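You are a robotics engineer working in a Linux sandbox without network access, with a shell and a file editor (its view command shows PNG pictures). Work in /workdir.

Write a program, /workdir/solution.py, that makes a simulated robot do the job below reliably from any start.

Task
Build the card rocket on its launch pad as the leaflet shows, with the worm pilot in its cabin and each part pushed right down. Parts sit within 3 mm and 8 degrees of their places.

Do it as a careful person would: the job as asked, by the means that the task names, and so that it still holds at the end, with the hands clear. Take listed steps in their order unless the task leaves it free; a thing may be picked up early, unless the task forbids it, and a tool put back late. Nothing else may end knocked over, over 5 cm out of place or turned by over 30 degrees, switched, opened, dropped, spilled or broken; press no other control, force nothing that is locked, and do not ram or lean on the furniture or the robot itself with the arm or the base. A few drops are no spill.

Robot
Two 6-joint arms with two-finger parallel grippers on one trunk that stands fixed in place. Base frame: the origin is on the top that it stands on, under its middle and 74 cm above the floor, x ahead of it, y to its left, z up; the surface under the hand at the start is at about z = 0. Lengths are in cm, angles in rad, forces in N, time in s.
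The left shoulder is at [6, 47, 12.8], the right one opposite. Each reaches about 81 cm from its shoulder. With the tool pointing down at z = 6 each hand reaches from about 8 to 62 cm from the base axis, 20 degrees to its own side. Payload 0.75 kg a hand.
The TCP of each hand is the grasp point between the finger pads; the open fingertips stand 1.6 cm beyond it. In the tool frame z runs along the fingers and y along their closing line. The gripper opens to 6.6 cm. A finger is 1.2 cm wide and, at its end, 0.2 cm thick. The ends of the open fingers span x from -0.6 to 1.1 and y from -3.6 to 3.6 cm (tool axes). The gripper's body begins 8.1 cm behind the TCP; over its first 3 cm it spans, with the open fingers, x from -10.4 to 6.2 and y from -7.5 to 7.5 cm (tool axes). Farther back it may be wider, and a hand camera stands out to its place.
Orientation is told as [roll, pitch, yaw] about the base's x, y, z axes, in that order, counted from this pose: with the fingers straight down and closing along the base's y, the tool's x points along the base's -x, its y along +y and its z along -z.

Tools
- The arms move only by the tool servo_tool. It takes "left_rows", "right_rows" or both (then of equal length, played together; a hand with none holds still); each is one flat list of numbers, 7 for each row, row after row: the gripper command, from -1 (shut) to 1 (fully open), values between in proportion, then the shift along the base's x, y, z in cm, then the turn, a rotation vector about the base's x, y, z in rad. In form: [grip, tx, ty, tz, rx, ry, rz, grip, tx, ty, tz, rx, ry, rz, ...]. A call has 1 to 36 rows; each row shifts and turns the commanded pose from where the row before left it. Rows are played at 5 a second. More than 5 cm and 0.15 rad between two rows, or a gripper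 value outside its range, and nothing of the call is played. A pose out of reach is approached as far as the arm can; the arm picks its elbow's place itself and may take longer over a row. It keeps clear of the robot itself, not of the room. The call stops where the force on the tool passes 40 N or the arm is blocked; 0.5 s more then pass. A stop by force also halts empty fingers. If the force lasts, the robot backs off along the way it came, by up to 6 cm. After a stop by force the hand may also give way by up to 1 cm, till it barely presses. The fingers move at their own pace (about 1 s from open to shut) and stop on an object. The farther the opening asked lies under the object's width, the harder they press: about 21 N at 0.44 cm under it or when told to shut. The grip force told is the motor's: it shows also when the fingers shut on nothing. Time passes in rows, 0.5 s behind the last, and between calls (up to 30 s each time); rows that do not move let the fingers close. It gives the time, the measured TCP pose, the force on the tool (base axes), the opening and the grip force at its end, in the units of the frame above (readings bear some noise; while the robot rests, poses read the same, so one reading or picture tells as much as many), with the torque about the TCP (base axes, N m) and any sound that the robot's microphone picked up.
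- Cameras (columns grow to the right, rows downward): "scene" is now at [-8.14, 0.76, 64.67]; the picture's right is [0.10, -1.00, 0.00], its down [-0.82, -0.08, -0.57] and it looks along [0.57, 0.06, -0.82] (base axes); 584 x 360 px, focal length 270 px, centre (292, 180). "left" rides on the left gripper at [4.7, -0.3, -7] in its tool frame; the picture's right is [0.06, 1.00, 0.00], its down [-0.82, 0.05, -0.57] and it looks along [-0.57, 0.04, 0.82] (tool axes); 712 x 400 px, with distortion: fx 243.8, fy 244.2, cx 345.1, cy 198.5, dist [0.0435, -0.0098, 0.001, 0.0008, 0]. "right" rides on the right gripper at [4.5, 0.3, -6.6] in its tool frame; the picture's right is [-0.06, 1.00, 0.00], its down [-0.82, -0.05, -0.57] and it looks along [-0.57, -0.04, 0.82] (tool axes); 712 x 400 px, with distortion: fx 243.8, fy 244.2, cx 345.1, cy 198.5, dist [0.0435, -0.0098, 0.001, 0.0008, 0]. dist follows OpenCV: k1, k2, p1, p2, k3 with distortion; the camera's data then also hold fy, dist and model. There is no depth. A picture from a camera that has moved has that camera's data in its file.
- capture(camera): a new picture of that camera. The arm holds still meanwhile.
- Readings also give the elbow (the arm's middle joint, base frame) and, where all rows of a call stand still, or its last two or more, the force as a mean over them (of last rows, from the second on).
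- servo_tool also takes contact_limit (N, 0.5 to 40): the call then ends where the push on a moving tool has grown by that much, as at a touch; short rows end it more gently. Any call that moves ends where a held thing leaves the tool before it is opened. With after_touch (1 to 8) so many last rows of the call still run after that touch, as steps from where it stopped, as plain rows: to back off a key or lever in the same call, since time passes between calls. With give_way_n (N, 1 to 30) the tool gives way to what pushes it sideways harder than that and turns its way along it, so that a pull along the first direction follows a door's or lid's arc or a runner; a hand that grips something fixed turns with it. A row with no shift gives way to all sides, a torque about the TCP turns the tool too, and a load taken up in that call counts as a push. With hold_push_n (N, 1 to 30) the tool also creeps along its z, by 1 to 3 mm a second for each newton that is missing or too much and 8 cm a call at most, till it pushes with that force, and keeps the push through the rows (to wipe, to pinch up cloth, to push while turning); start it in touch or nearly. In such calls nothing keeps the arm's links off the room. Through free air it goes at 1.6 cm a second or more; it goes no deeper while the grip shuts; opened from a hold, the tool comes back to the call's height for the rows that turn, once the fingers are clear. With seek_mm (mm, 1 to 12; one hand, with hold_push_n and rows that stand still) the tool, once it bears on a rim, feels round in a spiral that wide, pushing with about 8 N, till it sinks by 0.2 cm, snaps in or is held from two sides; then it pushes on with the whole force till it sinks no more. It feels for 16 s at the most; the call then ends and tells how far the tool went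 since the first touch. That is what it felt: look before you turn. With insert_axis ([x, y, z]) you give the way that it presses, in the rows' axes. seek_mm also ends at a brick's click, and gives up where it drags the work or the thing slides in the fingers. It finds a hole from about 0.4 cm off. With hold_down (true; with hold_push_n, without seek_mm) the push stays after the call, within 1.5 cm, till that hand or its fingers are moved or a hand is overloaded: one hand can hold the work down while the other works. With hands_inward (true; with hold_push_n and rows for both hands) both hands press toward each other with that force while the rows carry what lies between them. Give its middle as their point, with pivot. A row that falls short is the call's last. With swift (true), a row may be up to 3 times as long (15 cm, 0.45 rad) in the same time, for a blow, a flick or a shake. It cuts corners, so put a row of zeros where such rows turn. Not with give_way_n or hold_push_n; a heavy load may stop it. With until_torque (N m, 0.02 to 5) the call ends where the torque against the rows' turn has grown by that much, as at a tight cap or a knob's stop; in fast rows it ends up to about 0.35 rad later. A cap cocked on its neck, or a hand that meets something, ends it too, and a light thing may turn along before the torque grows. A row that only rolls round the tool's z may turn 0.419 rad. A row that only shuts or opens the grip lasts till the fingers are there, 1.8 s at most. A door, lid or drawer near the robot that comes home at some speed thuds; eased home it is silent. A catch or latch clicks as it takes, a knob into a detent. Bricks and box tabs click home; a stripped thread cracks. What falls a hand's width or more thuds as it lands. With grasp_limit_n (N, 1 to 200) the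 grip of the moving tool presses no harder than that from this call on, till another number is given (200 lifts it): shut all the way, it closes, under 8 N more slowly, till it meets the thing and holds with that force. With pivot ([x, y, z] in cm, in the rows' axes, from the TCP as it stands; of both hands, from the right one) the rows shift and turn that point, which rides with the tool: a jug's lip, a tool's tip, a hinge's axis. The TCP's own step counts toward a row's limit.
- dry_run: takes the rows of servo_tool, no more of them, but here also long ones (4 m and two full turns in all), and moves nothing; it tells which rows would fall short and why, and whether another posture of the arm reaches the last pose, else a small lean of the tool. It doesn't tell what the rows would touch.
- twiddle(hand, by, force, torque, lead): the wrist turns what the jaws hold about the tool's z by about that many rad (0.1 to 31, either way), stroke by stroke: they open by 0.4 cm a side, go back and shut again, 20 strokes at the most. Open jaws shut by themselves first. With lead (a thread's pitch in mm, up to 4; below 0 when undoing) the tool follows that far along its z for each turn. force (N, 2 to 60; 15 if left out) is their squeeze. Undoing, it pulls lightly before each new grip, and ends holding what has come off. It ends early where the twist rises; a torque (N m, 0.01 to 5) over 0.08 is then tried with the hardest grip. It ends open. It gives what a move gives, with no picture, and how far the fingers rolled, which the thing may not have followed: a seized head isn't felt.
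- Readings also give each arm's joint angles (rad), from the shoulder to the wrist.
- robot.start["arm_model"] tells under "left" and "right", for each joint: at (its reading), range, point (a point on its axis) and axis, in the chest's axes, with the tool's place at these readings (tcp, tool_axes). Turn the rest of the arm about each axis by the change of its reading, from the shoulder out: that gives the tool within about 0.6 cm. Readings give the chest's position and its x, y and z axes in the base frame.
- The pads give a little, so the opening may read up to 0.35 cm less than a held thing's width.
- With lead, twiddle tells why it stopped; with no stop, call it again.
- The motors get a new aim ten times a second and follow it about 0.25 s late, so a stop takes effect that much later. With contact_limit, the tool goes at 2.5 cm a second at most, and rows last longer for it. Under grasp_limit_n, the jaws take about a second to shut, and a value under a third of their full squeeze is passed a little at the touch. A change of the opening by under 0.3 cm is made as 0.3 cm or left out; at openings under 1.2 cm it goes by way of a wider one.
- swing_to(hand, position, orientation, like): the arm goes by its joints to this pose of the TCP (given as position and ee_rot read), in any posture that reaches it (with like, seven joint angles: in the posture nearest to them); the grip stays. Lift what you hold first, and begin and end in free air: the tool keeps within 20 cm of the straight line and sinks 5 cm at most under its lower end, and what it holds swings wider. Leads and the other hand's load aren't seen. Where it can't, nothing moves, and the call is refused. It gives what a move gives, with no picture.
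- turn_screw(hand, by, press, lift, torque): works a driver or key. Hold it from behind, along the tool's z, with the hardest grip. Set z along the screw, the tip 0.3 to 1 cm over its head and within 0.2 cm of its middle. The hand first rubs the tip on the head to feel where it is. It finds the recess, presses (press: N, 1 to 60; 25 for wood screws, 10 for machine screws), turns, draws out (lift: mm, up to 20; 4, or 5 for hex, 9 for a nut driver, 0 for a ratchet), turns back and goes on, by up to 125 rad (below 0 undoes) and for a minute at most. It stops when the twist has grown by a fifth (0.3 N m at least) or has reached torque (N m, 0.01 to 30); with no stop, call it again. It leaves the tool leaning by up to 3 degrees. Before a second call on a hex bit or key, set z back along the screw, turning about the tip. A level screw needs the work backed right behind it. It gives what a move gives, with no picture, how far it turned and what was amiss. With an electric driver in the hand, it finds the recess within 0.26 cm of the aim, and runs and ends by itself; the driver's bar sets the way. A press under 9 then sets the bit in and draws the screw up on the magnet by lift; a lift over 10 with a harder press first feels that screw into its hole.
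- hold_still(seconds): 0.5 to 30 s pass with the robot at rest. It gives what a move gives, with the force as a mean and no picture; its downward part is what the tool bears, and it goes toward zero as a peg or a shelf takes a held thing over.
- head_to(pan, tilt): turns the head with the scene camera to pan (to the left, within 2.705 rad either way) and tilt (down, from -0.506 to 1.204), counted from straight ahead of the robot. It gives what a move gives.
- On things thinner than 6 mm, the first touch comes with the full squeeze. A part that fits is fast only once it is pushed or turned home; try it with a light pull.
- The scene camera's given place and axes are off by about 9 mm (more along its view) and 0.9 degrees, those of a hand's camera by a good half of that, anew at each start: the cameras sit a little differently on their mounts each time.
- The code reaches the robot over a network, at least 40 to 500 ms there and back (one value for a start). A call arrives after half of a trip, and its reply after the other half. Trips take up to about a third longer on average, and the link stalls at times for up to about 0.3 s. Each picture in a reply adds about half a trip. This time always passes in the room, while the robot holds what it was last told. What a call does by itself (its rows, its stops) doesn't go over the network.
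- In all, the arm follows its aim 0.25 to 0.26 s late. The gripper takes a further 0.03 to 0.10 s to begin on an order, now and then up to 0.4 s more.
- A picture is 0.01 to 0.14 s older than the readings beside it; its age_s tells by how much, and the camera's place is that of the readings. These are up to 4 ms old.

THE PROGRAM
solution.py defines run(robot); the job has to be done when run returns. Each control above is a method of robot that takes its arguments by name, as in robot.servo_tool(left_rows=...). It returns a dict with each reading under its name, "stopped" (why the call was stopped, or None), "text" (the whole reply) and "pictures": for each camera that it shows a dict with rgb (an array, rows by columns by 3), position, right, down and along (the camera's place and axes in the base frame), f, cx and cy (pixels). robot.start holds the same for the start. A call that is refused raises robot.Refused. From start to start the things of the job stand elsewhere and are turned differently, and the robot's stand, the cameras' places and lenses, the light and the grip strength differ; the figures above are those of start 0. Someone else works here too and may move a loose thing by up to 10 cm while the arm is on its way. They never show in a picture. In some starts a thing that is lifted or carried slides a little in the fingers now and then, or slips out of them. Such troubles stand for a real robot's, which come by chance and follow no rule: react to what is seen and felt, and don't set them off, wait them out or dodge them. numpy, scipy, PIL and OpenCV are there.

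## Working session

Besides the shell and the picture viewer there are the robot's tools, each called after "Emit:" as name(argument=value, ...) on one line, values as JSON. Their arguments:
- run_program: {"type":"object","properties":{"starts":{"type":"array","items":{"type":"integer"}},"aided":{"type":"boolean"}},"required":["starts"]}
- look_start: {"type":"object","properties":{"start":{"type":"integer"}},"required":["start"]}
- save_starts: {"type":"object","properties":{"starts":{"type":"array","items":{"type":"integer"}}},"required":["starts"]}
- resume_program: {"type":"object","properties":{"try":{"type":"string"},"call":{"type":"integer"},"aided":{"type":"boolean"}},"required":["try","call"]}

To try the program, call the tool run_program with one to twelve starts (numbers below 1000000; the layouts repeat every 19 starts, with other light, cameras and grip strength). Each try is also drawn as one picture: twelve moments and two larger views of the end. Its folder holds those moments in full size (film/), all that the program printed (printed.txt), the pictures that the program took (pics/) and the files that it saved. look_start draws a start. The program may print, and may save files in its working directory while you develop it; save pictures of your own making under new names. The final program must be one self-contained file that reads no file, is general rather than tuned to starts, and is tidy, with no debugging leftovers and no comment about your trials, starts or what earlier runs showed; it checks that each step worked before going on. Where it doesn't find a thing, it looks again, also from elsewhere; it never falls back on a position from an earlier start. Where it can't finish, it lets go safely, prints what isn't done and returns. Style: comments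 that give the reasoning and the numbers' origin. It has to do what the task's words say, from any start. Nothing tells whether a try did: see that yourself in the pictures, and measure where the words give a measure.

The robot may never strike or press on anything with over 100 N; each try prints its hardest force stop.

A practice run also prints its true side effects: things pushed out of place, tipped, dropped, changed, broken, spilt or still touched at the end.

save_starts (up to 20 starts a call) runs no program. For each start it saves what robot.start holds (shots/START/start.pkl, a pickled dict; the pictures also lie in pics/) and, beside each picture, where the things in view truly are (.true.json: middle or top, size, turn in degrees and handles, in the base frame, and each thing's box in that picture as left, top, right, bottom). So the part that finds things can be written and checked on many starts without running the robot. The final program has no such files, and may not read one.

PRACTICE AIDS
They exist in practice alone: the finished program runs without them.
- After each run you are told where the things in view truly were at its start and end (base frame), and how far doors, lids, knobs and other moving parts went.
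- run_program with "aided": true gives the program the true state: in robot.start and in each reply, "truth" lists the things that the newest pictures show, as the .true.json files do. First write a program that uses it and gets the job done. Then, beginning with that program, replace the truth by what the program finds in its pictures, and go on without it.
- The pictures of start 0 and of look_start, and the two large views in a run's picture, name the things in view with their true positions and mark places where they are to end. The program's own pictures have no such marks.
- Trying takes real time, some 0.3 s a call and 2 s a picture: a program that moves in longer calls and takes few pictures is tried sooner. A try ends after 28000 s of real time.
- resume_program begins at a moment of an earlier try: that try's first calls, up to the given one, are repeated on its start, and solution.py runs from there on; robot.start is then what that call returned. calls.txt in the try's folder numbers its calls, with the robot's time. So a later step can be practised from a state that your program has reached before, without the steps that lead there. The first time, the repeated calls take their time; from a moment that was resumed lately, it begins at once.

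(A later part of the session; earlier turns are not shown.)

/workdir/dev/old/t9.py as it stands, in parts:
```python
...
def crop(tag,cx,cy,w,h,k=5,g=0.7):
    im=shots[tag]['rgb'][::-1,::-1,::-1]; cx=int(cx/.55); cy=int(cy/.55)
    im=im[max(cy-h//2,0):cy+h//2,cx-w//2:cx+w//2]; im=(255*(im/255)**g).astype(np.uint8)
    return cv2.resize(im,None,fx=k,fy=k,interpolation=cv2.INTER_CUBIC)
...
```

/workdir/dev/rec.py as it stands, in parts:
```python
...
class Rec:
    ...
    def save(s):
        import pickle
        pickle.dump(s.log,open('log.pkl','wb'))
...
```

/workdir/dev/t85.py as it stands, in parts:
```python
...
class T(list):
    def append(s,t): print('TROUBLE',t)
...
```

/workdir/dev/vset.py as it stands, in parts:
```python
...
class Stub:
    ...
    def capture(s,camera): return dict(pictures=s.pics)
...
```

```bash
cd /workdir; cat runs/054_start36113/solution.py; echo ------; cat runs/061_start38002/printed.txt | head -30; echo; grep -n capture runs/065_start38005/calls.txt | awk '{printf "%s(%s) ", $1, $2}' | sed 's/[0-9]*://g'; echo; cat dev/p5_arm.py
```

```text
def run(robot):
    seen = {}
    for cam in ("scene", "left", "right"):
        for t in robot.capture(camera=cam).get("truth", []):
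            seen[t["name"]] = t
    for n in ("launch pad", "slit tube", "cabin deck", "worm pilot", "cabin tube"):
        if n in seen:
            print(n, seen[n]["centre"], seen[n]["yaw"], seen[n]["tilt"])
    for s in ("left", "right"):
        print(s, robot.start.get(s + "_position"), robot.start.get(s + "_wrist_force"))
------
launch pad [38.9, -2.4, 2.4] -90.0 0
slit tube [39.0, -2.4, 8.4] 0.0 0
cabin deck [39.0, -2.5, 12.3] -42.0 0
worm pilot [39.1, -2.4, 15.5] -90.0 0
cabin tube [39.0, -2.3, 17.8] -91.0 1
left [38.8, -1.73, 21.37] [6.6, -10.5, 4.5]
right [32.08, -11.93, 22.36] [-0.5, -1.1, 1.7]

3(6.5) 5(12.7) 7(15.9) 9(20.8) 11(23.5) 13(27.7) 15(30.9) 17(34.7) 20(39.8) 22(43.4) 24(48.6) 26(51.7) 28(56.4) 30(59.4) 32(63.7) 34(68.3) 35(68.7) 38(74.5) 40(78.3) 43(82.7) 61(109.2) 62(109.5) 71(117.6) 72(118.0) 82(126.9) 83(127.3) 86(131.5) 87(131.9) 90(141.2) 93(146.9) 95(150.7) 98(154.3) 117(179.4) 118(179.8) 124(185.2) 125(185.5) 153(211.8) 154(212.1) 157(216.4) 158(216.7) 161(224.4) 164(229.2) 166(234.1) 169(237.8) 183(253.1) 185(257.3) 188(263.0) 189(263.4) 193(268.2) 194(268.6) 208(283.1) 209(283.4) 212(289.0) 213(289.4) 216(297.1) 219(303.1) 221(308.3) 224(312.9) 228(318.8) 231(324.9) 233(329.9) 236(334.9) 252(352.4) 254(357.5) 257(361.9) 258(362.3) 261(367.1) 262(367.5) 280(386.0) 281(386.4) 284(390.8) 285(391.2) 288(397.8) 291(402.5) 293(407.3) 295(411.7) 298(417.9) 312(433.4) 314(440.5) 317(444.8) 318(445.2) 322(451.5) 323(451.9) 333(461.2) 334(461.5) 337(468.7) 338(469.1) 341(479.1) 344(484.7) 346(489.8) 349(494.6) 363(510.5) 365(517.3) 368(523.1) 369(523.5) 373(528.1) 374(528.5) 394(548.3) 395(548.7) 398(553.5) 399(553.9) 402(561.6) 405(566.5) 407(571.0) 410(574.8) 426(592.1) 428(597.4) 431(602.0) 432(602.3) 440(610.0) 441(610.4) 450(622.3) 451(622.7)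 454(627.5) 455(627.8) 
# ---------------------------------------------------------------- arms

DOWN = np.diag([-1.0, 1.0, -1.0])       # tool axes at roll = pitch = yaw = 0
JOINTS = [0, 1, 3, 4, 5, 6]             # the third of the seven readings is a dummy
FULL_OPENING = 6.6
PINCH = np.array([0.25, 0.0, 1.2])      # the fingers toe in, so they bear here, near their tips
# Friction keeps each joint this far behind its command: half the slack measured on reversing it.
TRAIL = np.array([0.003, 0.019, 0.007, 0.004, 0.003, 0.004])


class Trouble(Exception):
    """A step did not work."""


def tool_pose(at, yaw, lean, roll=0.0):
    """The tool pointing down, leant so that the fingers reach out along the yaw."""
    return pose(turn(yaw * Z) @ turn(-lean * Y) @ turn(roll * X) @ DOWN, at)


def between(A, B, share):
    g = gap(A, B) * share
    return pose(turn(g[3:]) @ A[:3, :3], A[:3, 3] + g[:3])


def box_points(low, high, step):
    """Points on the faces of a box, at most `step` apart."""
    axes = [np.linspace(a, b, math.ceil((b - a) / step) + 1) for a, b in zip(low, high)]
    points = np.array(list(itertools.product(*axes)))
    return points[((points == low) | (points == high)).any(1)]


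def finger_points():
    corners = np.array([[(x, y, z) for x in (x0, (x0 + x1) / 2, x1) for y in (y0, y1)]
                        for z, x0, x1, y0, y1 in WHOLE_FINGER])
    return np.concatenate([np.linspace(a, b, 6).reshape(-1, 3)
                           for a, b in zip(corners, corners[1:])])


HAND_POINTS = np.concatenate([box_points(*box, 2.6) for box in HAND_BOXES])
FINGER_POINTS = finger_points()


def hand_points(opening):
    finger = FINGER_POINTS + opening / 2 * Y
    return np.concatenate([finger, finger * [1, -1, 1], HAND_POINTS])


class Arm:
    """One arm. Its `joints` and poses are true ones: the readings plus calibrated offsets."""

    def __init__(self, robot, side):
        self.robot, self.side = robot, side
        start = robot.start
        model = start["arm_model"][side]
        chest = pose(np.array(start["chest axes"]).T, start["chest position"])
        self.rest = np.array(model["at"])[JOINTS]
        self.limits = np.array(model["range"])[JOINTS]
        self.axes = unit(np.array(model["axis"])[JOINTS]) @ chest[:3, :3].T
        self.points = apply(chest, np.array(model["point"])[JOINTS])
        self.rest_tool = chest @ pose(
            Rotation.from_matrix(np.array(model["tool_axes"]).T).as_matrix(), model["tcp"])
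        self.shoulder = self.points[1]
        self.wrist = apply(inverse(self.rest_tool), self.points[4])     # in tool axes
        self.offsets, self.mount_error = np.zeros(6), np.zeros(6)
        self.lag = np.zeros(6)          # command minus reading
        self.grip = 1.0
        self.load = None                # the part that it holds, and that part's pose in the tool
        self.attempts = 0               # to put this load in its place
        self.hear(start)
        self.first_view = View(start["pictures"][side])
        self.given_mount = inverse(self.chain(self.read)[0]) @ self.first_view.pose
        # High up beside the board it is out of the head camera's and the other arm's way.
        aside = self.shoulder * [1, 0.7, 0] + [22, 0, 24]
        self.parked = self.posture(tool_pose(aside, self.azimuth(aside), 0.1))

    def links(self, joints):
        """The tool's pose, each joint's axis and a point on each axis."""
        R, shift, axes, points = np.eye(3), np.zeros(3), [], []
        for axis, point, angle in zip(self.axes, self.points, joints - self.rest):
            axes.append(R @ axis)
            points.append(R @ point + shift)
            R = R @ turn(axis * angle)
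            shift = points[-1] - R @ point
        return pose(R, shift) @ self.rest_tool, np.array(axes), np.array(points)

    def chain(self, joints):
        """The tool's pose, and the matrix that turns joint steps into its shift and turn."""
        T, axes, points = self.links(joints)
        return T, np.vstack([np.cross(axes, T[:3, 3] - points).T, axes.T])

    def solve(self, T, joints):
        """The joint angles near the given ones that put the tool at T, or None."""
        for _ in range(25):
            here, slopes = self.chain(joints)
            miss = gap(here, T)
            if length(miss[:3]) < 1e-3 and length(miss[3:]) < 1e-4:
                return joints
            step = np.linalg.lstsq(slopes, miss, rcond=None)[0]
            joints = joints + step * min(1, 0.5 / np.abs(step).max())
        return None

    def azimuth(self, point):
        return heading(point - self.shoulder)

    def stretch(self, T):
        """Shoulder to wrist; the arm is straight at 60.6."""
        return length(apply(T, self.wrist) - self.shoulder)

    def posture(self, T, near=None):
        """Joint angles for a pose, well within reach and the joints' ranges, or None."""
        if not 16 < self.stretch(T) < 58.5:
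            return None
        seed = near
        if near is None:
            swung = wrap(self.azimuth(apply(T, self.wrist)) - self.azimuth(self.points[4]))
            seed = np.array([self.rest[0] + swung * self.axes[0, 2], 0.0, 1.5, 0.0, 1.4, 0.0])
            seed[5] = -gap(self.chain(seed)[0], T)[3:] @ T[:3, 2]
        joints = self.solve(T, seed)
        if joints is None:
            return None
        if near is None:
            if joints[4] < 0:
                joints = joints * [1, 1, 1, 1, -1, 1] + [0, 0, 0, math.pi, 0, math.pi]
            joints = wrap(joints)
        return joints if self.leeway(joints) > 0 else None

    def leeway(self, joints):
        """How far a posture is from the stops and from where control is lost.

        That is with the elbow straight, the wrist's two rolls in line or the wrist over the waist.
        """
        inside = np.minimum(joints - self.limits[:, 0], self.limits[:, 1] - joints).min()
        outward = length((self.links(joints)[2][4] - self.shoulder)[:2])
        return min(inside - 0.1, joints[2] - 0.5, joints[4] - 0.25, (outward - 10) / 30)

    def room(self, joints, points, solids):
        """How far the forearm, and points that ride with the tool, stay from solids."""
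        T, _, hinges = self.links(joints)
        return min(clearance(apply(T, points), solids),
                   clearance(np.linspace(hinges[2], hinges[4], 7), solids) - LIMB)

    def solids(self, joints=None):
        T, _, hinges = self.links(self.joints if joints is None else joints)
        forearm = hinges[4] - hinges[2]
        return hand_solids(T) + [box(pose(turn(swing(Z, forearm)), hinges[2]),
                                     [-LIMB, -LIMB, 0], [LIMB, LIMB, length(forearm)])]

    def hear(self, reply):
        def reading(name):
            return np.array(reply[f"{self.side}_{name}"], float)
        T = pose(Rotation.from_euler("xyz", reading("ee_rot")).as_matrix() @ DOWN,
                 reading("position"))
        # Angles read in steps of 0.1 degree (0.0005 rad rms), the position in steps of 0.1 mm.
        joints = reading("joint angles")[JOINTS]
        here, slopes = self.chain(joints)
        sureness = np.repeat([0.1, 1.0], 3)
        self.read = joints + np.linalg.lstsq(
            np.vstack([slopes * sureness[:, None], np.eye(6)]),
            np.r_[gap(here, T) * sureness, np.zeros(6)], rcond=None)[0]
        self.opening, self.force = float(reading("opening")), reading("wrist_force")

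    @property
    def joints(self):
        return self.read + self.offsets

    @property
    def tool(self):
        return self.chain(self.joints)[0]

    @property
    def mount(self):
        return self.given_mount @ nudge(self.mount_error)

    def fingers(self, T, shapes=FINGERS):
        return [(shape, T @ pose(at=side * self.opening / 2 * Y))
                for shape, side in zip(shapes, (1, -1))]

    def look(self):
        """A picture from the hand's camera, with the readings and the tool's pose for it."""
        view = View(self.robot.capture(camera=self.side)["pictures"][self.side],
                    self.first_view.white)
        view.read = self.solve(view.pose @ inverse(self.given_mount), self.read)
        view.tool = self.chain(view.read + self.offsets)[0]
        view.pose = view.tool @ self.mount
        view.fingers = self.fingers(inverse(self.mount))
        return view

    def play(self, commands, **options):
        """Send the command through true joint positions."""
        poses = [self.chain(q - self.offsets)[0] for q in [self.joints + self.lag] + commands]
        rows = []
        for A, B in zip(poses, poses[1:]):
            step = gap(A, B)
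            count = math.ceil(max(length(step[:3]) / 4.9, length(step[3:]) / 0.148, 1))
            rows += [[float(self.grip)] + (step / count).tolist()] * count
        for begin in range(0, len(rows), 36):
            flat = [value for row in rows[begin:begin + 36] for value in row]
            reply = self.robot.servo_tool(**{f"{self.side}_rows": flat}, **options)
            self.hear(reply)
            reason = reply["stopped"] or "out of reach" * ("out of reach" in reply["text"])
            if reason:
                self.lag = np.zeros(6)  # the robot has taken its command back to where it is
                # A part that the fingers only press on counts as held, and is meant to stay.
                if self.load or "left the tool" not in reason:
                    raise Trouble(f"the {self.side} arm stopped ({reason})")
                return self.play(commands[-1:], **options)
        self.lag = commands[-1] - self.joints

    def bend_elbow(self):
        """Rows may bend a straight elbow the wrong way, so it is first bent by the joints."""
        if self.read[2] < 0.45:         # it is straight at 0.2
            # The shoulder and wrist make up for it, so that the tool only rises by 2 cm.
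            joints = self.read + (0.7 - self.read[2]) * np.array([0, -0.6, 1, 0, -0.4, 0])
            T = self.chain(joints)[0]
            self.hear(self.robot.swing_to(
                hand=self.side, position=T[:3, 3].tolist(), like=np.insert(joints, 2, 0).tolist(),
                orientation=Rotation.from_matrix(T[:3, :3] @ DOWN).as_euler("xyz").tolist()))
            LOG('bent', joints, self.read, gap(T, self.tool))

    def feel_way(self):
        if self.force[2] > 12:          # the joints' friction alone reads up to 9 N
            raise Trouble(f"something is in the {self.side} hand's way")

    def follow(self, path, wary=False):
        """Go through joint positions, leading each joint by its trail.

        If wary, it feels after each whether it has landed on something.
        """
        self.lag = lead = np.clip(self.lag, -TRAIL, TRAIL)
        commands = []
        for before, q in zip([self.joints] + path, path):
            step = q - before
            lead = lead + (np.sign(step) * TRAIL - lead) * np.minimum(np.abs(step) / 0.001, 1)
            commands.append(q + lead)
        if wary:
            for command in commands:
                self.play([command])
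                self.feel_way()
        else:
            self.play(commands)
        self.lag = lead                 # what it misses by beyond that is sag, and stays

    @staticmethod
    def sweep(stops):
        """Joint positions on straight lines between stops, about 3 cm of the tool's way apart."""
        path = []
        for a, b in zip(stops, stops[1:]):
            count = math.ceil(max(np.abs((b - a) / [0.06, 0.06, 0.08, 0.12, 0.12, 0.13]).max(), 1))
            path += list(np.linspace(a, b, count + 1)[1:]) + [b]    # a pause keeps the corner
        return path[:-1]

    def move(self, goal, pace=1.5, wary=False):
        """Take the tool along a straight line, by `pace` cm a row."""
        start, path = self.tool, [self.joints]
        step = gap(start, goal)
        count = math.ceil(max(length(step[:3]) / pace, length(step[3:]) / 0.08, 1))
        for k in range(1, count + 1):
            path.append(self.solve(between(start, goal, k / count), path[-1]))
            if path[-1] is None:
                raise Trouble(f"the {self.side} arm cannot reach that far")
        self.follow(path[1:], wary)

    def steer(self, shifts, turns=0 * Z, point=PINCH):
        """Shift the command, and turn it about a point. Sideways the tool follows to 0.5 mm."""
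        T, slopes = self.chain(self.joints)
        shifts, turns = np.atleast_2d(shifts, turns)
        steps = np.hstack([shifts - np.cross(turns, T[:3, :3] @ point), turns])
        self.play(list(self.joints + self.lag + np.linalg.solve(slopes, steps.T).T))

    def miss(self, goal, point):
        return apply(goal, point) - apply(self.tool, point)

    def settle(self, goal, within, point=PINCH):
        """Bring a point of the tool down on its goal, never up: the shoulder has 2 cm of slack."""
        above = shifted(goal, np.clip(-self.miss(goal, point)[2], 0.25, 0.8) * Z)
        self.move(above, 0.6, wary=not self.load)
        for _ in range(10):
            miss = self.miss(goal, point)
            miss[2] = np.clip(miss[2], -0.3, 0)
            if self.force[2] > 8 and length(miss) < 0.2:
                break                   # a fingertip is on the table, and friction holds it there
            self.feel_way()
            if length(miss * [1, 1, 0.4]) < within:
                break
            self.steer(miss)
        LOG('settled', self.miss(goal, point), gap(self.tool, goal)[3:])

    def wiggle(self, along, across, twist):
        """Once round a small ellipse, twisting to and fro, so that what has caught slips in."""
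        angles = np.linspace(0, 2 * math.pi, 13)[:, None]
        self.steer(np.vstack([np.sin(angles) * along + np.cos(angles) * across, 0 * Z]),
                   np.vstack([np.sin(2 * angles) * twist * Z, 0 * Z]))

    def push_down(self, goal, point, guided, wiggle=None, firm=3):
        """Go down till a goal is reached or `firm` steps have been blocked, then ease off.

        Below the height `guided` the work itself leads the tool, so it is hardly steered.
        """
        blocks, easy, miss = 0, self.lag, self.miss(goal, point)
        wiggles = [wiggle] * 2 if wiggle else []
        for _ in range(40):
            # A push of 10 N bends the wrist by 2 degrees, which would wedge a tube. Tilts under
            # 0.012 are left alone, as the joints move in steps of half that.
            tilt = gap(self.tool, goal)[3:] * [1, 1, 0]
            self.steer((1.0 if -miss[2] > guided else 0.3) * miss * [1, 1, 0] - 0.3 * Z,
                       0.7 * tilt * (length(tilt) > 0.012), point)
            before, miss = miss, self.miss(goal, point)
            # The joints stick for some steps in free air too, but then the force reads under
            # 5 N. Each step against something solid adds about 3 N.
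            force, sank = self.force[2], miss[2] - before[2] > 0.08
            blocked = force >= (9 if sank else 5)
            blocks = blocks + 1 if blocked else 0 if sank else blocks
            if force < 5:
                easy = self.lag
            LOG('push', blocks, miss, gap(self.tool, goal)[3:], self.force)
            if miss[2] > (-0.15 if blocks else 0.2) or blocks >= firm or force > 5 + 3.5 * firm:
                break
            if blocked and wiggles:
                self.wiggle(*wiggles.pop())
                LOG('push', 9, self.miss(goal, point), gap(self.tool, goal)[3:], self.force)
        self.play([self.joints + easy])

    def set_opening(self, width, **options):
        self.grip = np.clip(2 * width / FULL_OPENING - 1, -1, 1)
        self.play([self.joints + self.lag] * 3, **options)
```

```bash
cd /workdir
cat > solution.py <<'EOF'
def run(robot):
    seen = {}
    for cam in ("left", "right", "scene"):
        for t in robot.capture(camera=cam).get("truth", []):
            seen[t["name"], round(t["yaw"] / 20) if "card" in t["name"] else 0] = t
    for (n, _), t in seen.items():
        if n.split()[0] in ("launch", "fin", "slit", "cabin", "worm", "nose"):
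            print(t)
    for s in ("left", "right"):
        print(s, robot.start.get(s + "_position"), robot.start.get(s + "_wrist_force"))
EOF
```

```text
(no output)
```

Emit:
resume_program(try="065_start38005", call=457, aided=true)

```text
start 38005: the program ran to its end; ended at 636 s after 3 calls; force stops 0; side effects: none; picture: runs/066_start38005/film.png
truly, at the start (base frame, cm): launch pad middle [37.5, -2.3, 2.4], turned 160.0 degrees; fin card middle [24.2, 9.4, 3.6], turned -96.0 degrees; fin card middle [22.6, -6.5, 3.6], turned -96.0 degrees; slit tube middle [46.0, 21.9, 4.5], turned 55.0 degrees; cabin deck middle [21.5, -17.3, 2.7], turned -79.0 degrees; worm pilot middle [32.6, -16.5, 3.4], turned -76.0 degrees; cabin tube middle [24.5, 21.4, 4.1], turned -114.0 degrees; nose cone middle [42.3, -20.7, 4.2], turned 144.0 degrees; rocket project board middle [44.3, -0.6, 1.2], turned -96.0 degrees; rocket leaflet middle [60.1, -2.1, 14.2], turned -96.0 degrees
truly, at the end (base frame, cm): launch pad middle [37.5, -2.3, 2.4], turned 160.0 degrees; fin card middle [37.5, -2.4, 5.4], turned -20.0 degrees; fin card middle [37.5, -2.4, 5.4], turned -110.0 degrees; slit tube middle [37.5, -2.4, 8.4], turned 70.0 degrees; cabin deck middle [37.5, -2.5, 12.3], turned -63.0 degrees; cabin tube middle [37.5, -2.5, 16.2], turned -110.0 degrees; nose cone middle [37.5, -2.6, 21.5], turned 159.0 degrees; blue tape gun middle [31.3, 67.7, 2.9], turned 5.0 degrees; rocket project board middle [44.3, -0.6, 1.2], turned -96.0 degrees
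{'name': 'launch pad', 'centre': [37.5, -2.3, 2.4], 'size': [15.0, 15.0, 3.0], 'yaw': 160.0, 'tilt': 0, 'foot_top_z': [0.9, 3.9]}
{'name': 'fin card', 'centre': [37.5, -2.4, 5.4], 'size': [11.6, 0.3, 4.8], 'yaw': -20.0, 'tilt': 0, 'foot_top_z': [3.0, 7.8]}
{'name': 'fin card', 'centre': [37.5, -2.4, 5.4], 'size': [11.6, 0.3, 4.8], 'yaw': -110.0, 'tilt': 0, 'foot_top_z': [3.0, 7.8]}
{'name': 'slit tube', 'centre': [37.5, -2.4, 8.4], 'size': [4.8, 4.8, 7.2], 'yaw': 70.0, 'tilt': 0, 'foot_top_z': [4.8, 12.0]}
{'name': 'cabin deck', 'centre': [37.5, -2.5, 12.3], 'size': [5.2, 5.2, 3.5], 'yaw': -63.0, 'tilt': 0, 'foot_top_z': [10.6, 14.1]}
{'name': 'worm pilot', 'centre': [37.5, -2.5, 15.5], 'size': [2.3, 2.3, 5.0], 'yaw': 160.0, 'tilt': 0, 'foot_top_z': [13.0, 17.9]}
{'name': 'cabin tube', 'centre': [37.5, -2.5, 16.2], 'size': [4.8, 4.8, 6.4], 'yaw': -110.0, 'tilt': 0, 'foot_top_z': [13.0, 19.4]}
{'name': 'nose cone', 'centre': [37.5, -2.6, 21.5], 'size': [4.8, 4.8, 6.6], 'yaw': 159.0, 'tilt': 0, 'foot_top_z': [18.2, 24.7]}
left [28.77, 32.2, 25.29] [1.6, -1.7, -5.0]
right [28.2, -34.05, 25.45] [4.9, 3.9, 3.2]
```

Emit:
resume_program(try="065_start38005", call=402, aided=true)

```text
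start 38005: the program ran to its end; ended at 563 s after 3 calls; force stops 0; side effects: none; picture: runs/067_start38005/film.png
truly, at the start (base frame, cm): launch pad middle [37.5, -2.3, 2.4], turned 160.0 degrees; fin card middle [24.2, 9.4, 3.6], turned -96.0 degrees; fin card middle [22.6, -6.5, 3.6], turned -96.0 degrees; slit tube middle [46.0, 21.9, 4.5], turned 55.0 degrees; cabin deck middle [21.5, -17.3, 2.7], turned -79.0 degrees; worm pilot middle [32.6, -16.5, 3.4], turned -76.0 degrees; cabin tube middle [24.5, 21.4, 4.1], turned -114.0 degrees; nose cone middle [42.3, -20.7, 4.2], turned 144.0 degrees; rocket project board middle [44.3, -0.6, 1.2], turned -96.0 degrees; rocket leaflet middle [60.1, -2.1, 14.2], turned -96.0 degrees
truly, at the end (base frame, cm): launch pad middle [37.5, -2.3, 2.4], turned 160.0 degrees; fin card middle [37.5, -2.4, 5.4], turned -20.0 degrees; fin card middle [37.5, -2.4, 5.4], turned -110.0 degrees; slit tube middle [37.5, -2.4, 8.4], turned 70.0 degrees; cabin deck middle [37.5, -2.5, 12.3], turned -63.0 degrees; worm pilot middle [37.5, -2.5, 15.5], turned 160.0 degrees; cabin tube middle [37.5, -2.5, 16.2], turned -110.0 degrees; nose cone middle [42.3, -20.7, 4.2], turned 144.0 degrees; blue tape gun middle [31.3, 67.7, 2.9], turned 5.0 degrees; rocket project board middle [44.3, -0.6, 1.2], turned -96.0 degrees
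{'name': 'launch pad', 'centre': [37.5, -2.3, 2.4], 'size': [15.0, 15.0, 3.0], 'yaw': 160.0, 'tilt': 0, 'foot_top_z': [0.9, 3.9]}
{'name': 'fin card', 'centre': [37.5, -2.4, 5.4], 'size': [11.6, 0.3, 4.8], 'yaw': -20.0, 'tilt': 0, 'foot_top_z': [3.0, 7.8]}
{'name': 'fin card', 'centre': [37.5, -2.4, 5.4], 'size': [11.6, 0.3, 4.8], 'yaw': -110.0, 'tilt': 0, 'foot_top_z': [3.0, 7.8]}
{'name': 'slit tube', 'centre': [37.5, -2.4, 8.4], 'size': [4.8, 4.8, 7.2], 'yaw': 70.0, 'tilt': 0, 'foot_top_z': [4.8, 12.0]}
{'name': 'cabin deck', 'centre': [37.5, -2.5, 12.3], 'size': [5.2, 5.2, 3.5], 'yaw': -63.0, 'tilt': 0, 'foot_top_z': [10.6, 14.1]}
{'name': 'worm pilot', 'centre': [37.5, -2.5, 15.5], 'size': [2.3, 2.3, 5.0], 'yaw': 160.0, 'tilt': 0, 'foot_top_z': [13.0, 17.9]}
{'name': 'cabin tube', 'centre': [37.5, -2.5, 16.2], 'size': [4.8, 4.8, 6.4], 'yaw': -110.0, 'tilt': 0, 'foot_top_z': [13.0, 19.4]}
{'name': 'nose cone', 'centre': [42.3, -20.7, 4.2], 'size': [4.8, 4.8, 6.6], 'yaw': 144.0, 'tilt': 0, 'foot_top_z': [0.9, 7.5]}
left [28.52, 32.88, 25.79] [4.7, -3.9, 0.6]
right [28.36, -34.06, 24.84] [0.1, 0.0, -5.5]
```

Emit:
resume_program(try="065_start38005", call=341, aided=true)

```text
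start 38005: the program ran to its end; ended at 480 s after 3 calls; force stops 0; side effects: none; picture: runs/068_start38005/film.png
truly, at the start (base frame, cm): launch pad middle [37.5, -2.3, 2.4], turned 160.0 degrees; fin card middle [24.2, 9.4, 3.6], turned -96.0 degrees; fin card middle [22.6, -6.5, 3.6], turned -96.0 degrees; slit tube middle [46.0, 21.9, 4.5], turned 55.0 degrees; cabin deck middle [21.5, -17.3, 2.7], turned -79.0 degrees; worm pilot middle [32.6, -16.5, 3.4], turned -76.0 degrees; cabin tube middle [24.5, 21.4, 4.1], turned -114.0 degrees; nose cone middle [42.3, -20.7, 4.2], turned 144.0 degrees; rocket project board middle [44.3, -0.6, 1.2], turned -96.0 degrees; rocket leaflet middle [60.1, -2.1, 14.2], turned -96.0 degrees
truly, at the end (base frame, cm): launch pad middle [37.5, -2.3, 2.4], turned 160.0 degrees; fin card middle [37.6, -2.3, 5.4], turned -20.0 degrees; fin card middle [37.5, -2.3, 5.4], turned -110.0 degrees; slit tube middle [37.5, -2.3, 8.4], turned 70.0 degrees; cabin deck middle [37.5, -2.4, 12.3], turned -63.0 degrees; worm pilot middle [37.5, -2.4, 15.5], turned 159.0 degrees; cabin tube middle [24.5, 21.4, 4.1], turned -114.0 degrees; nose cone middle [42.3, -20.7, 4.2], turned 144.0 degrees; blue tape gun middle [31.3, 67.7, 2.9], turned 5.0 degrees; rocket project board middle [44.3, -0.6, 1.2], turned -96.0 degrees
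{'name': 'launch pad', 'centre': [37.5, -2.3, 2.4], 'size': [15.0, 15.0, 3.0], 'yaw': 160.0, 'tilt': 0, 'foot_top_z': [0.9, 3.9]}
{'name': 'fin card', 'centre': [37.6, -2.3, 5.4], 'size': [11.6, 0.3, 4.8], 'yaw': -20.0, 'tilt': 0, 'foot_top_z': [3.0, 7.8]}
{'name': 'fin card', 'centre': [37.5, -2.3, 5.4], 'size': [11.6, 0.3, 4.8], 'yaw': -110.0, 'tilt': 0, 'foot_top_z': [3.0, 7.8]}
{'name': 'slit tube', 'centre': [37.5, -2.3, 8.4], 'size': [4.8, 4.8, 7.2], 'yaw': 70.0, 'tilt': 0, 'foot_top_z': [4.8, 12.0]}
{'name': 'cabin deck', 'centre': [37.5, -2.4, 12.3], 'size': [5.2, 5.2, 3.5], 'yaw': -63.0, 'tilt': 0, 'foot_top_z': [10.6, 14.1]}
{'name': 'worm pilot', 'centre': [37.5, -2.4, 15.5], 'size': [2.3, 2.3, 5.0], 'yaw': 159.0, 'tilt': 0, 'foot_top_z': [13.0, 17.9]}
{'name': 'cabin tube', 'centre': [24.5, 21.4, 4.1], 'size': [4.8, 4.8, 6.4], 'yaw': -114.0, 'tilt': 0, 'foot_top_z': [0.9, 7.3]}
{'name': 'nose cone', 'centre': [42.3, -20.7, 4.2], 'size': [4.8, 4.8, 6.6], 'yaw': 144.0, 'tilt': 0, 'foot_top_z': [0.9, 7.5]}
left [28.42, 32.13, 24.96] [4.5, -3.1, -1.0]
right [28.2, -33.97, 25.4] [5.1, 4.3, 4.8]
```

Emit:
resume_program(try="065_start38005", call=216, aided=true)

```text
start 38005: the program ran to its end; ended at 299 s after 3 calls; force stops 0; side effects: none; picture: runs/069_start38005/film.png
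truly, at the start (base frame, cm): launch pad middle [37.5, -2.3, 2.4], turned 160.0 degrees; fin card middle [24.2, 9.4, 3.6], turned -96.0 degrees; fin card middle [22.6, -6.5, 3.6], turned -96.0 degrees; slit tube middle [46.0, 21.9, 4.5], turned 55.0 degrees; cabin deck middle [21.5, -17.3, 2.7], turned -79.0 degrees; worm pilot middle [32.6, -16.5, 3.4], turned -76.0 degrees; cabin tube middle [24.5, 21.4, 4.1], turned -114.0 degrees; nose cone middle [42.3, -20.7, 4.2], turned 144.0 degrees; rocket project board middle [44.3, -0.6, 1.2], turned -96.0 degrees; rocket leaflet middle [60.1, -2.1, 14.2], turned -96.0 degrees
truly, at the end (base frame, cm): launch pad middle [37.5, -2.3, 2.4], turned 160.0 degrees; fin card middle [37.5, -2.4, 5.4], turned -20.0 degrees; fin card middle [37.5, -2.4, 5.4], turned -110.0 degrees; slit tube middle [37.5, -2.4, 8.4], turned 70.0 degrees; cabin deck middle [21.5, -17.3, 2.7], turned -79.0 degrees; worm pilot middle [32.6, -16.5, 3.4], turned -76.0 degrees; cabin tube middle [24.5, 21.4, 4.1], turned -114.0 degrees; nose cone middle [42.3, -20.7, 4.2], turned 144.0 degrees; blue tape gun middle [31.3, 67.7, 2.9], turned 5.0 degrees; rocket project board middle [44.3, -0.6, 1.2], turned -96.0 degrees
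{'name': 'launch pad', 'centre': [37.5, -2.3, 2.4], 'size': [15.0, 15.0, 3.0], 'yaw': 160.0, 'tilt': 0, 'foot_top_z': [0.9, 3.9]}
{'name': 'fin card', 'centre': [37.5, -2.4, 5.4], 'size': [11.6, 0.3, 4.8], 'yaw': -20.0, 'tilt': 0, 'foot_top_z': [3.0, 7.8]}
{'name': 'fin card', 'centre': [37.5, -2.4, 5.4], 'size': [11.6, 0.3, 4.8], 'yaw': -110.0, 'tilt': 0, 'foot_top_z': [3.0, 7.8]}
{'name': 'slit tube', 'centre': [37.5, -2.4, 8.4], 'size': [4.8, 4.8, 7.2], 'yaw': 70.0, 'tilt': 0, 'foot_top_z': [4.8, 12.0]}
{'name': 'cabin deck', 'centre': [21.5, -17.3, 2.7], 'size': [5.2, 5.2, 3.5], 'yaw': -79.0, 'tilt': 0, 'foot_top_z': [0.9, 4.4]}
{'name': 'worm pilot', 'centre': [32.6, -16.5, 3.4], 'size': [2.3, 2.3, 5.0], 'yaw': -76.0, 'tilt': 0, 'foot_top_z': [0.9, 5.9]}
{'name': 'cabin tube', 'centre': [24.5, 21.4, 4.1], 'size': [4.8, 4.8, 6.4], 'yaw': -114.0, 'tilt': 0, 'foot_top_z': [0.9, 7.3]}
{'name': 'nose cone', 'centre': [42.3, -20.7, 4.2], 'size': [4.8, 4.8, 6.6], 'yaw': 144.0, 'tilt': 0, 'foot_top_z': [0.9, 7.5]}
left [28.56, 32.13, 25.98] [5.5, -4.6, 1.0]
right [28.49, -33.75, 24.63] [-0.1, 0.6, -5.4]
```

```bash
cd /workdir; cp dev/old/final_060.py solution.py
```

```text
(no output)
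```

```bash
cd /workdir; cmp solution.py dev/old/final_060.py && echo restored; ls runs/065_start38005/pics | grep png | tr '\n' ' '; python3 - <<'EOF'
from PIL import Image, ImageDraw
import glob, os
ims=[]
for d in sorted(glob.glob('/workdir/runs/065_*')):
    f=sorted(glob.glob(d+'/film/*.png'))[-1]
    im=Image.open(f).convert('RGB'); w,h=im.size
    im=im.crop((int(w*.28),int(h*.1),int(w*.76),int(h*.85))).resize((400,380))
    ImageDraw.Draw(im).text((4,4),os.path.basename(d),fill=(255,0,0)); ims.append(im)
S=Image.new('RGB',(400*5,380*2))
for i,im in enumerate(ims): S.paste(im,(400*(i%5),380*(i//5)))
S.save('/workdir/dev/ends_065.png'); print(w,h)
EOF
```

```text
restored
000_left.png 000_right.png 000_scene.png 004_scene.png 007_left.png 009_left.png 012_left.png 014_left.png 017_left.png 019_left.png 022_left.png 026_right.png 028_right.png 031_right.png 033_right.png 036_right.png 038_right.png 041_right.png 043_scene.png 044_scene.png 048_left.png 050_left.png 054_left.png 077_left.png 078_right.png 088_left.png 089_right.png 100_left.png 101_right.png 105_left.png 106_right.png 110_scene.png 113_right.png 116_right.png 119_right.png 141_right.png 142_left.png 148_right.png 149_left.png 180_right.png 181_left.png 184_right.png 185_left.png 189_scene.png 192_left.png 194_left.png 198_left.png 213_left.png 215_left.png 218_left.png 219_right.png 224_left.png 225_right.png 240_left.png 241_right.png 244_left.png 245_right.png 249_scene.png 252_right.png 254_right.png 257_right.png 262_scene.png 265_right.png 267_right.png 270_right.png 287_right.png 290_right.png 293_right.png 294_left.png 297_right.png 298_left.png 317_right.png 318_left.png 321_right.png 322_left.png 326_scene.png 329_right.png 331_right.png 333_right.png 336_right.png 351_right.png 353_right.png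 357_right.png 358_left.png 362_right.png 363_left.png 373_right.png 374_left.png 378_right.png 379_left.png 382_scene.png 385_left.png 387_left.png 390_left.png 405_left.png 407_left.png 410_left.png 411_right.png 415_left.png 416_right.png 437_left.png 438_right.png 441_left.png 442_right.png 446_scene.png 449_right.png 451_right.png 454_right.png 471_right.png 473_right.png 476_right.png 477_left.png 485_right.png 486_left.png 495_right.png 496_left.png 500_right.png 501_left.png 640 400
```

View /workdir/dev/ends_065.png

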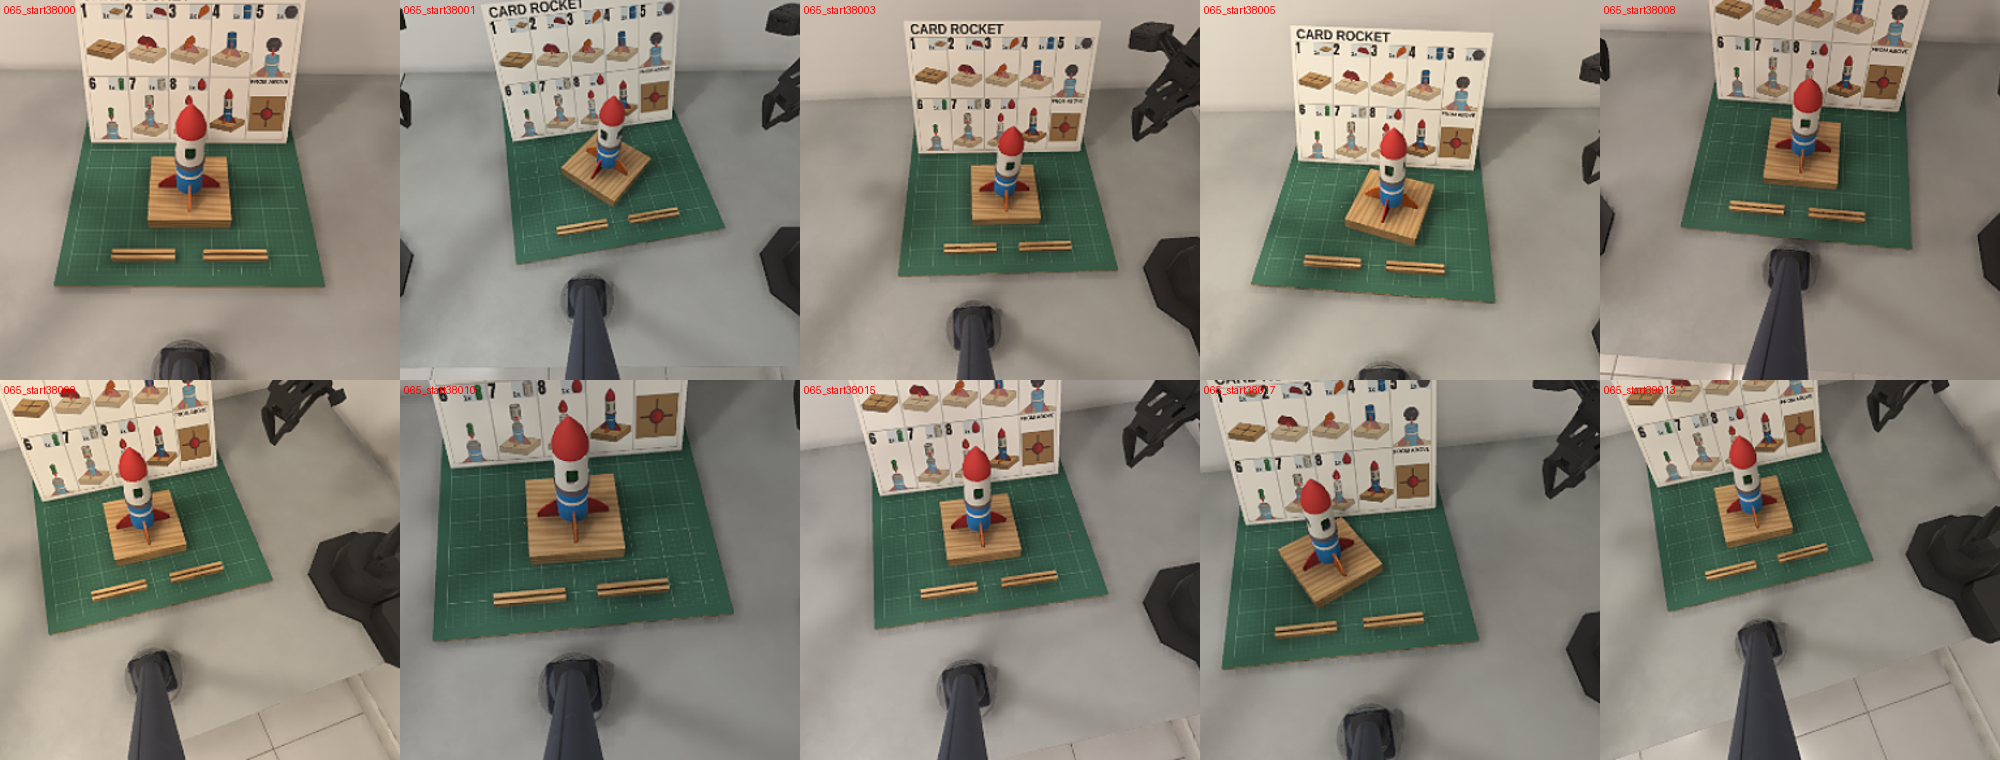

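```bash
cd /workdir; python3 - <<'EOF'
from PIL import Image, ImageDraw
d='/workdir/runs/065_start38005/pics/'
S=Image.new('RGB',(600*3,340*2))
for i,n in enumerate(['249_scene','252_right','254_right','257_right','262_scene','270_right']):
    im=Image.open(d+n+'.png').convert('RGB').resize((600,340)); ImageDraw.Draw(im).text((4,4),n,fill=(255,0,0)); S.paste(im,(600*(i%3),340*(i//3)))
S.save('/workdir/dev/deck_065.png')
EOF
cmp solution.py dev/old/final_060.py && echo same; grep -nE "LOG|DEBUG|TRUE|truth|open\(|pickle|start [0-9]" solution.py | head; python3 -m pyflakes solution.py 2>&1 | head -3; head -30 solution.py; tail -12 solution.py
```

```text
same
python3.13: No module named pyflakes
"""Builds the card rocket on its launch pad.

The leaflet's order is: the red fin card into the slot that runs with the pad's grain, the orange
card across it, the slit tube over both, the cabin deck, the worm pilot (facing out along an orange
fin), the cabin tube (its windows over the fins) and the nose cone.

The parts' lead-ins are 2 mm wide, while the hands and cameras lie centimetres and degrees from
where they are read. So the work goes by sight:

- Fit lays the edges of known shapes on those in the pictures. All poses come from it.
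- Survey calibrates both arms and all three cameras on the pad, and finds the parts.
- Planner picks a grasp that suits both a part's resting place and its seat, or else a place to
  put it down and take it anew.
- Builder lines each part up in both hands' pictures, pushes it home and measures how it sits.

A step that fails raises Trouble; the hands then get clear, and the work goes on from a fresh look.
Lengths are in cm, angles in rad, forces in N. A pose is a 4 x 4 matrix, mostly in the base frame.
"""

import itertools
import math

import cv2
import numpy as np
from scipy.optimize import least_squares
from scipy.spatial.transform import Rotation

# ---------------------------------------------------------------- geometry

X, Y, Z = np.eye(3)
            if arm.load and not self.attempt(self.set_aside, arm.load[0]):
                self.get_clear()
        for arm in self.arms:
            self.attempt(self.park, arm)
        missing = [part.name for part in self.parts[len(self.built):]]
        print(f"Not in place: {', '.join(missing)}." if missing else "The rocket is built.")


def run(robot):
    builder = Builder(robot)
    builder.build()
    builder.finish()
```

View /workdir/dev/deck_065.png

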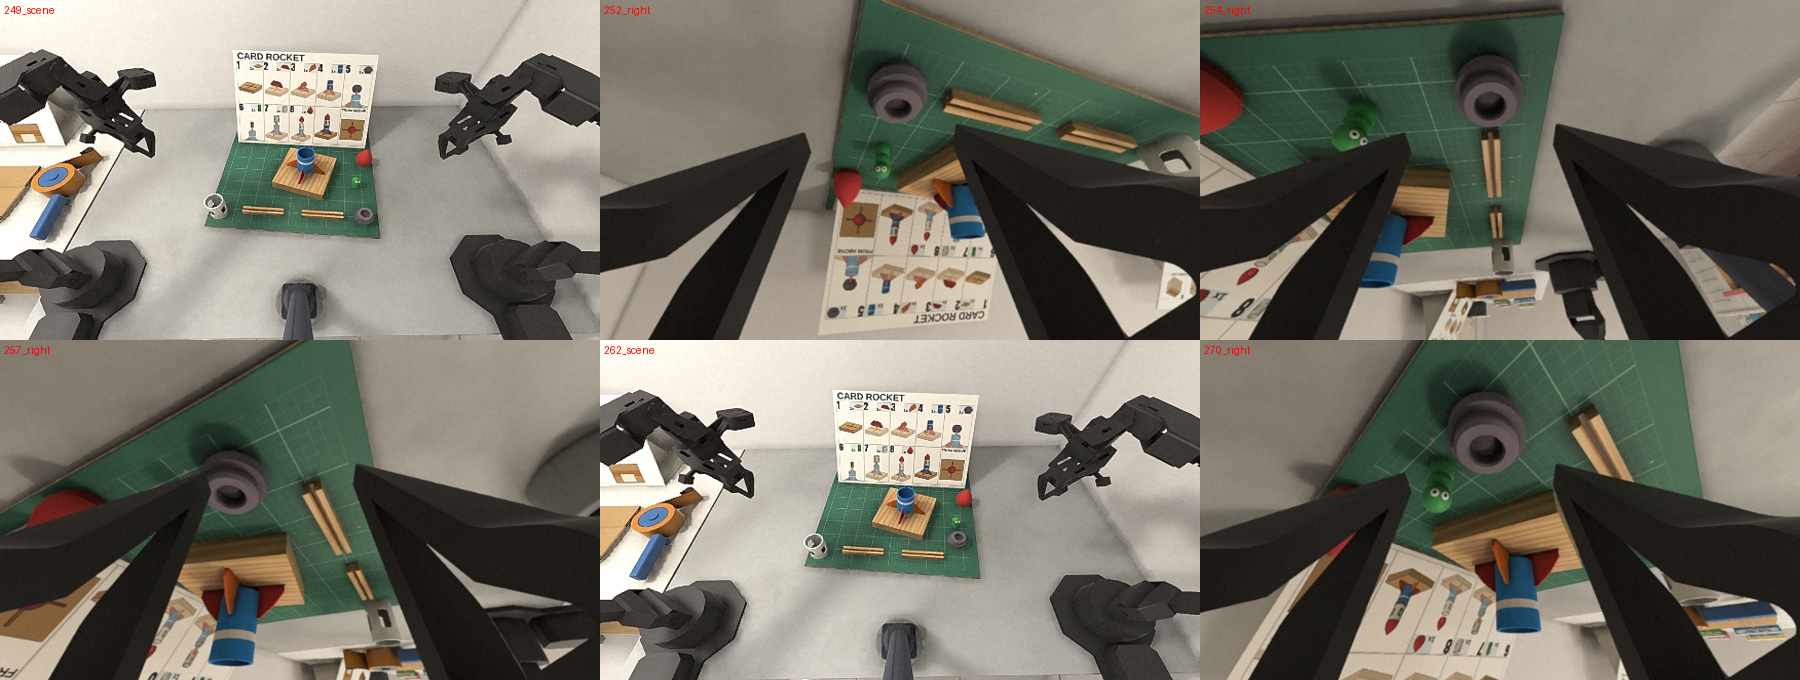

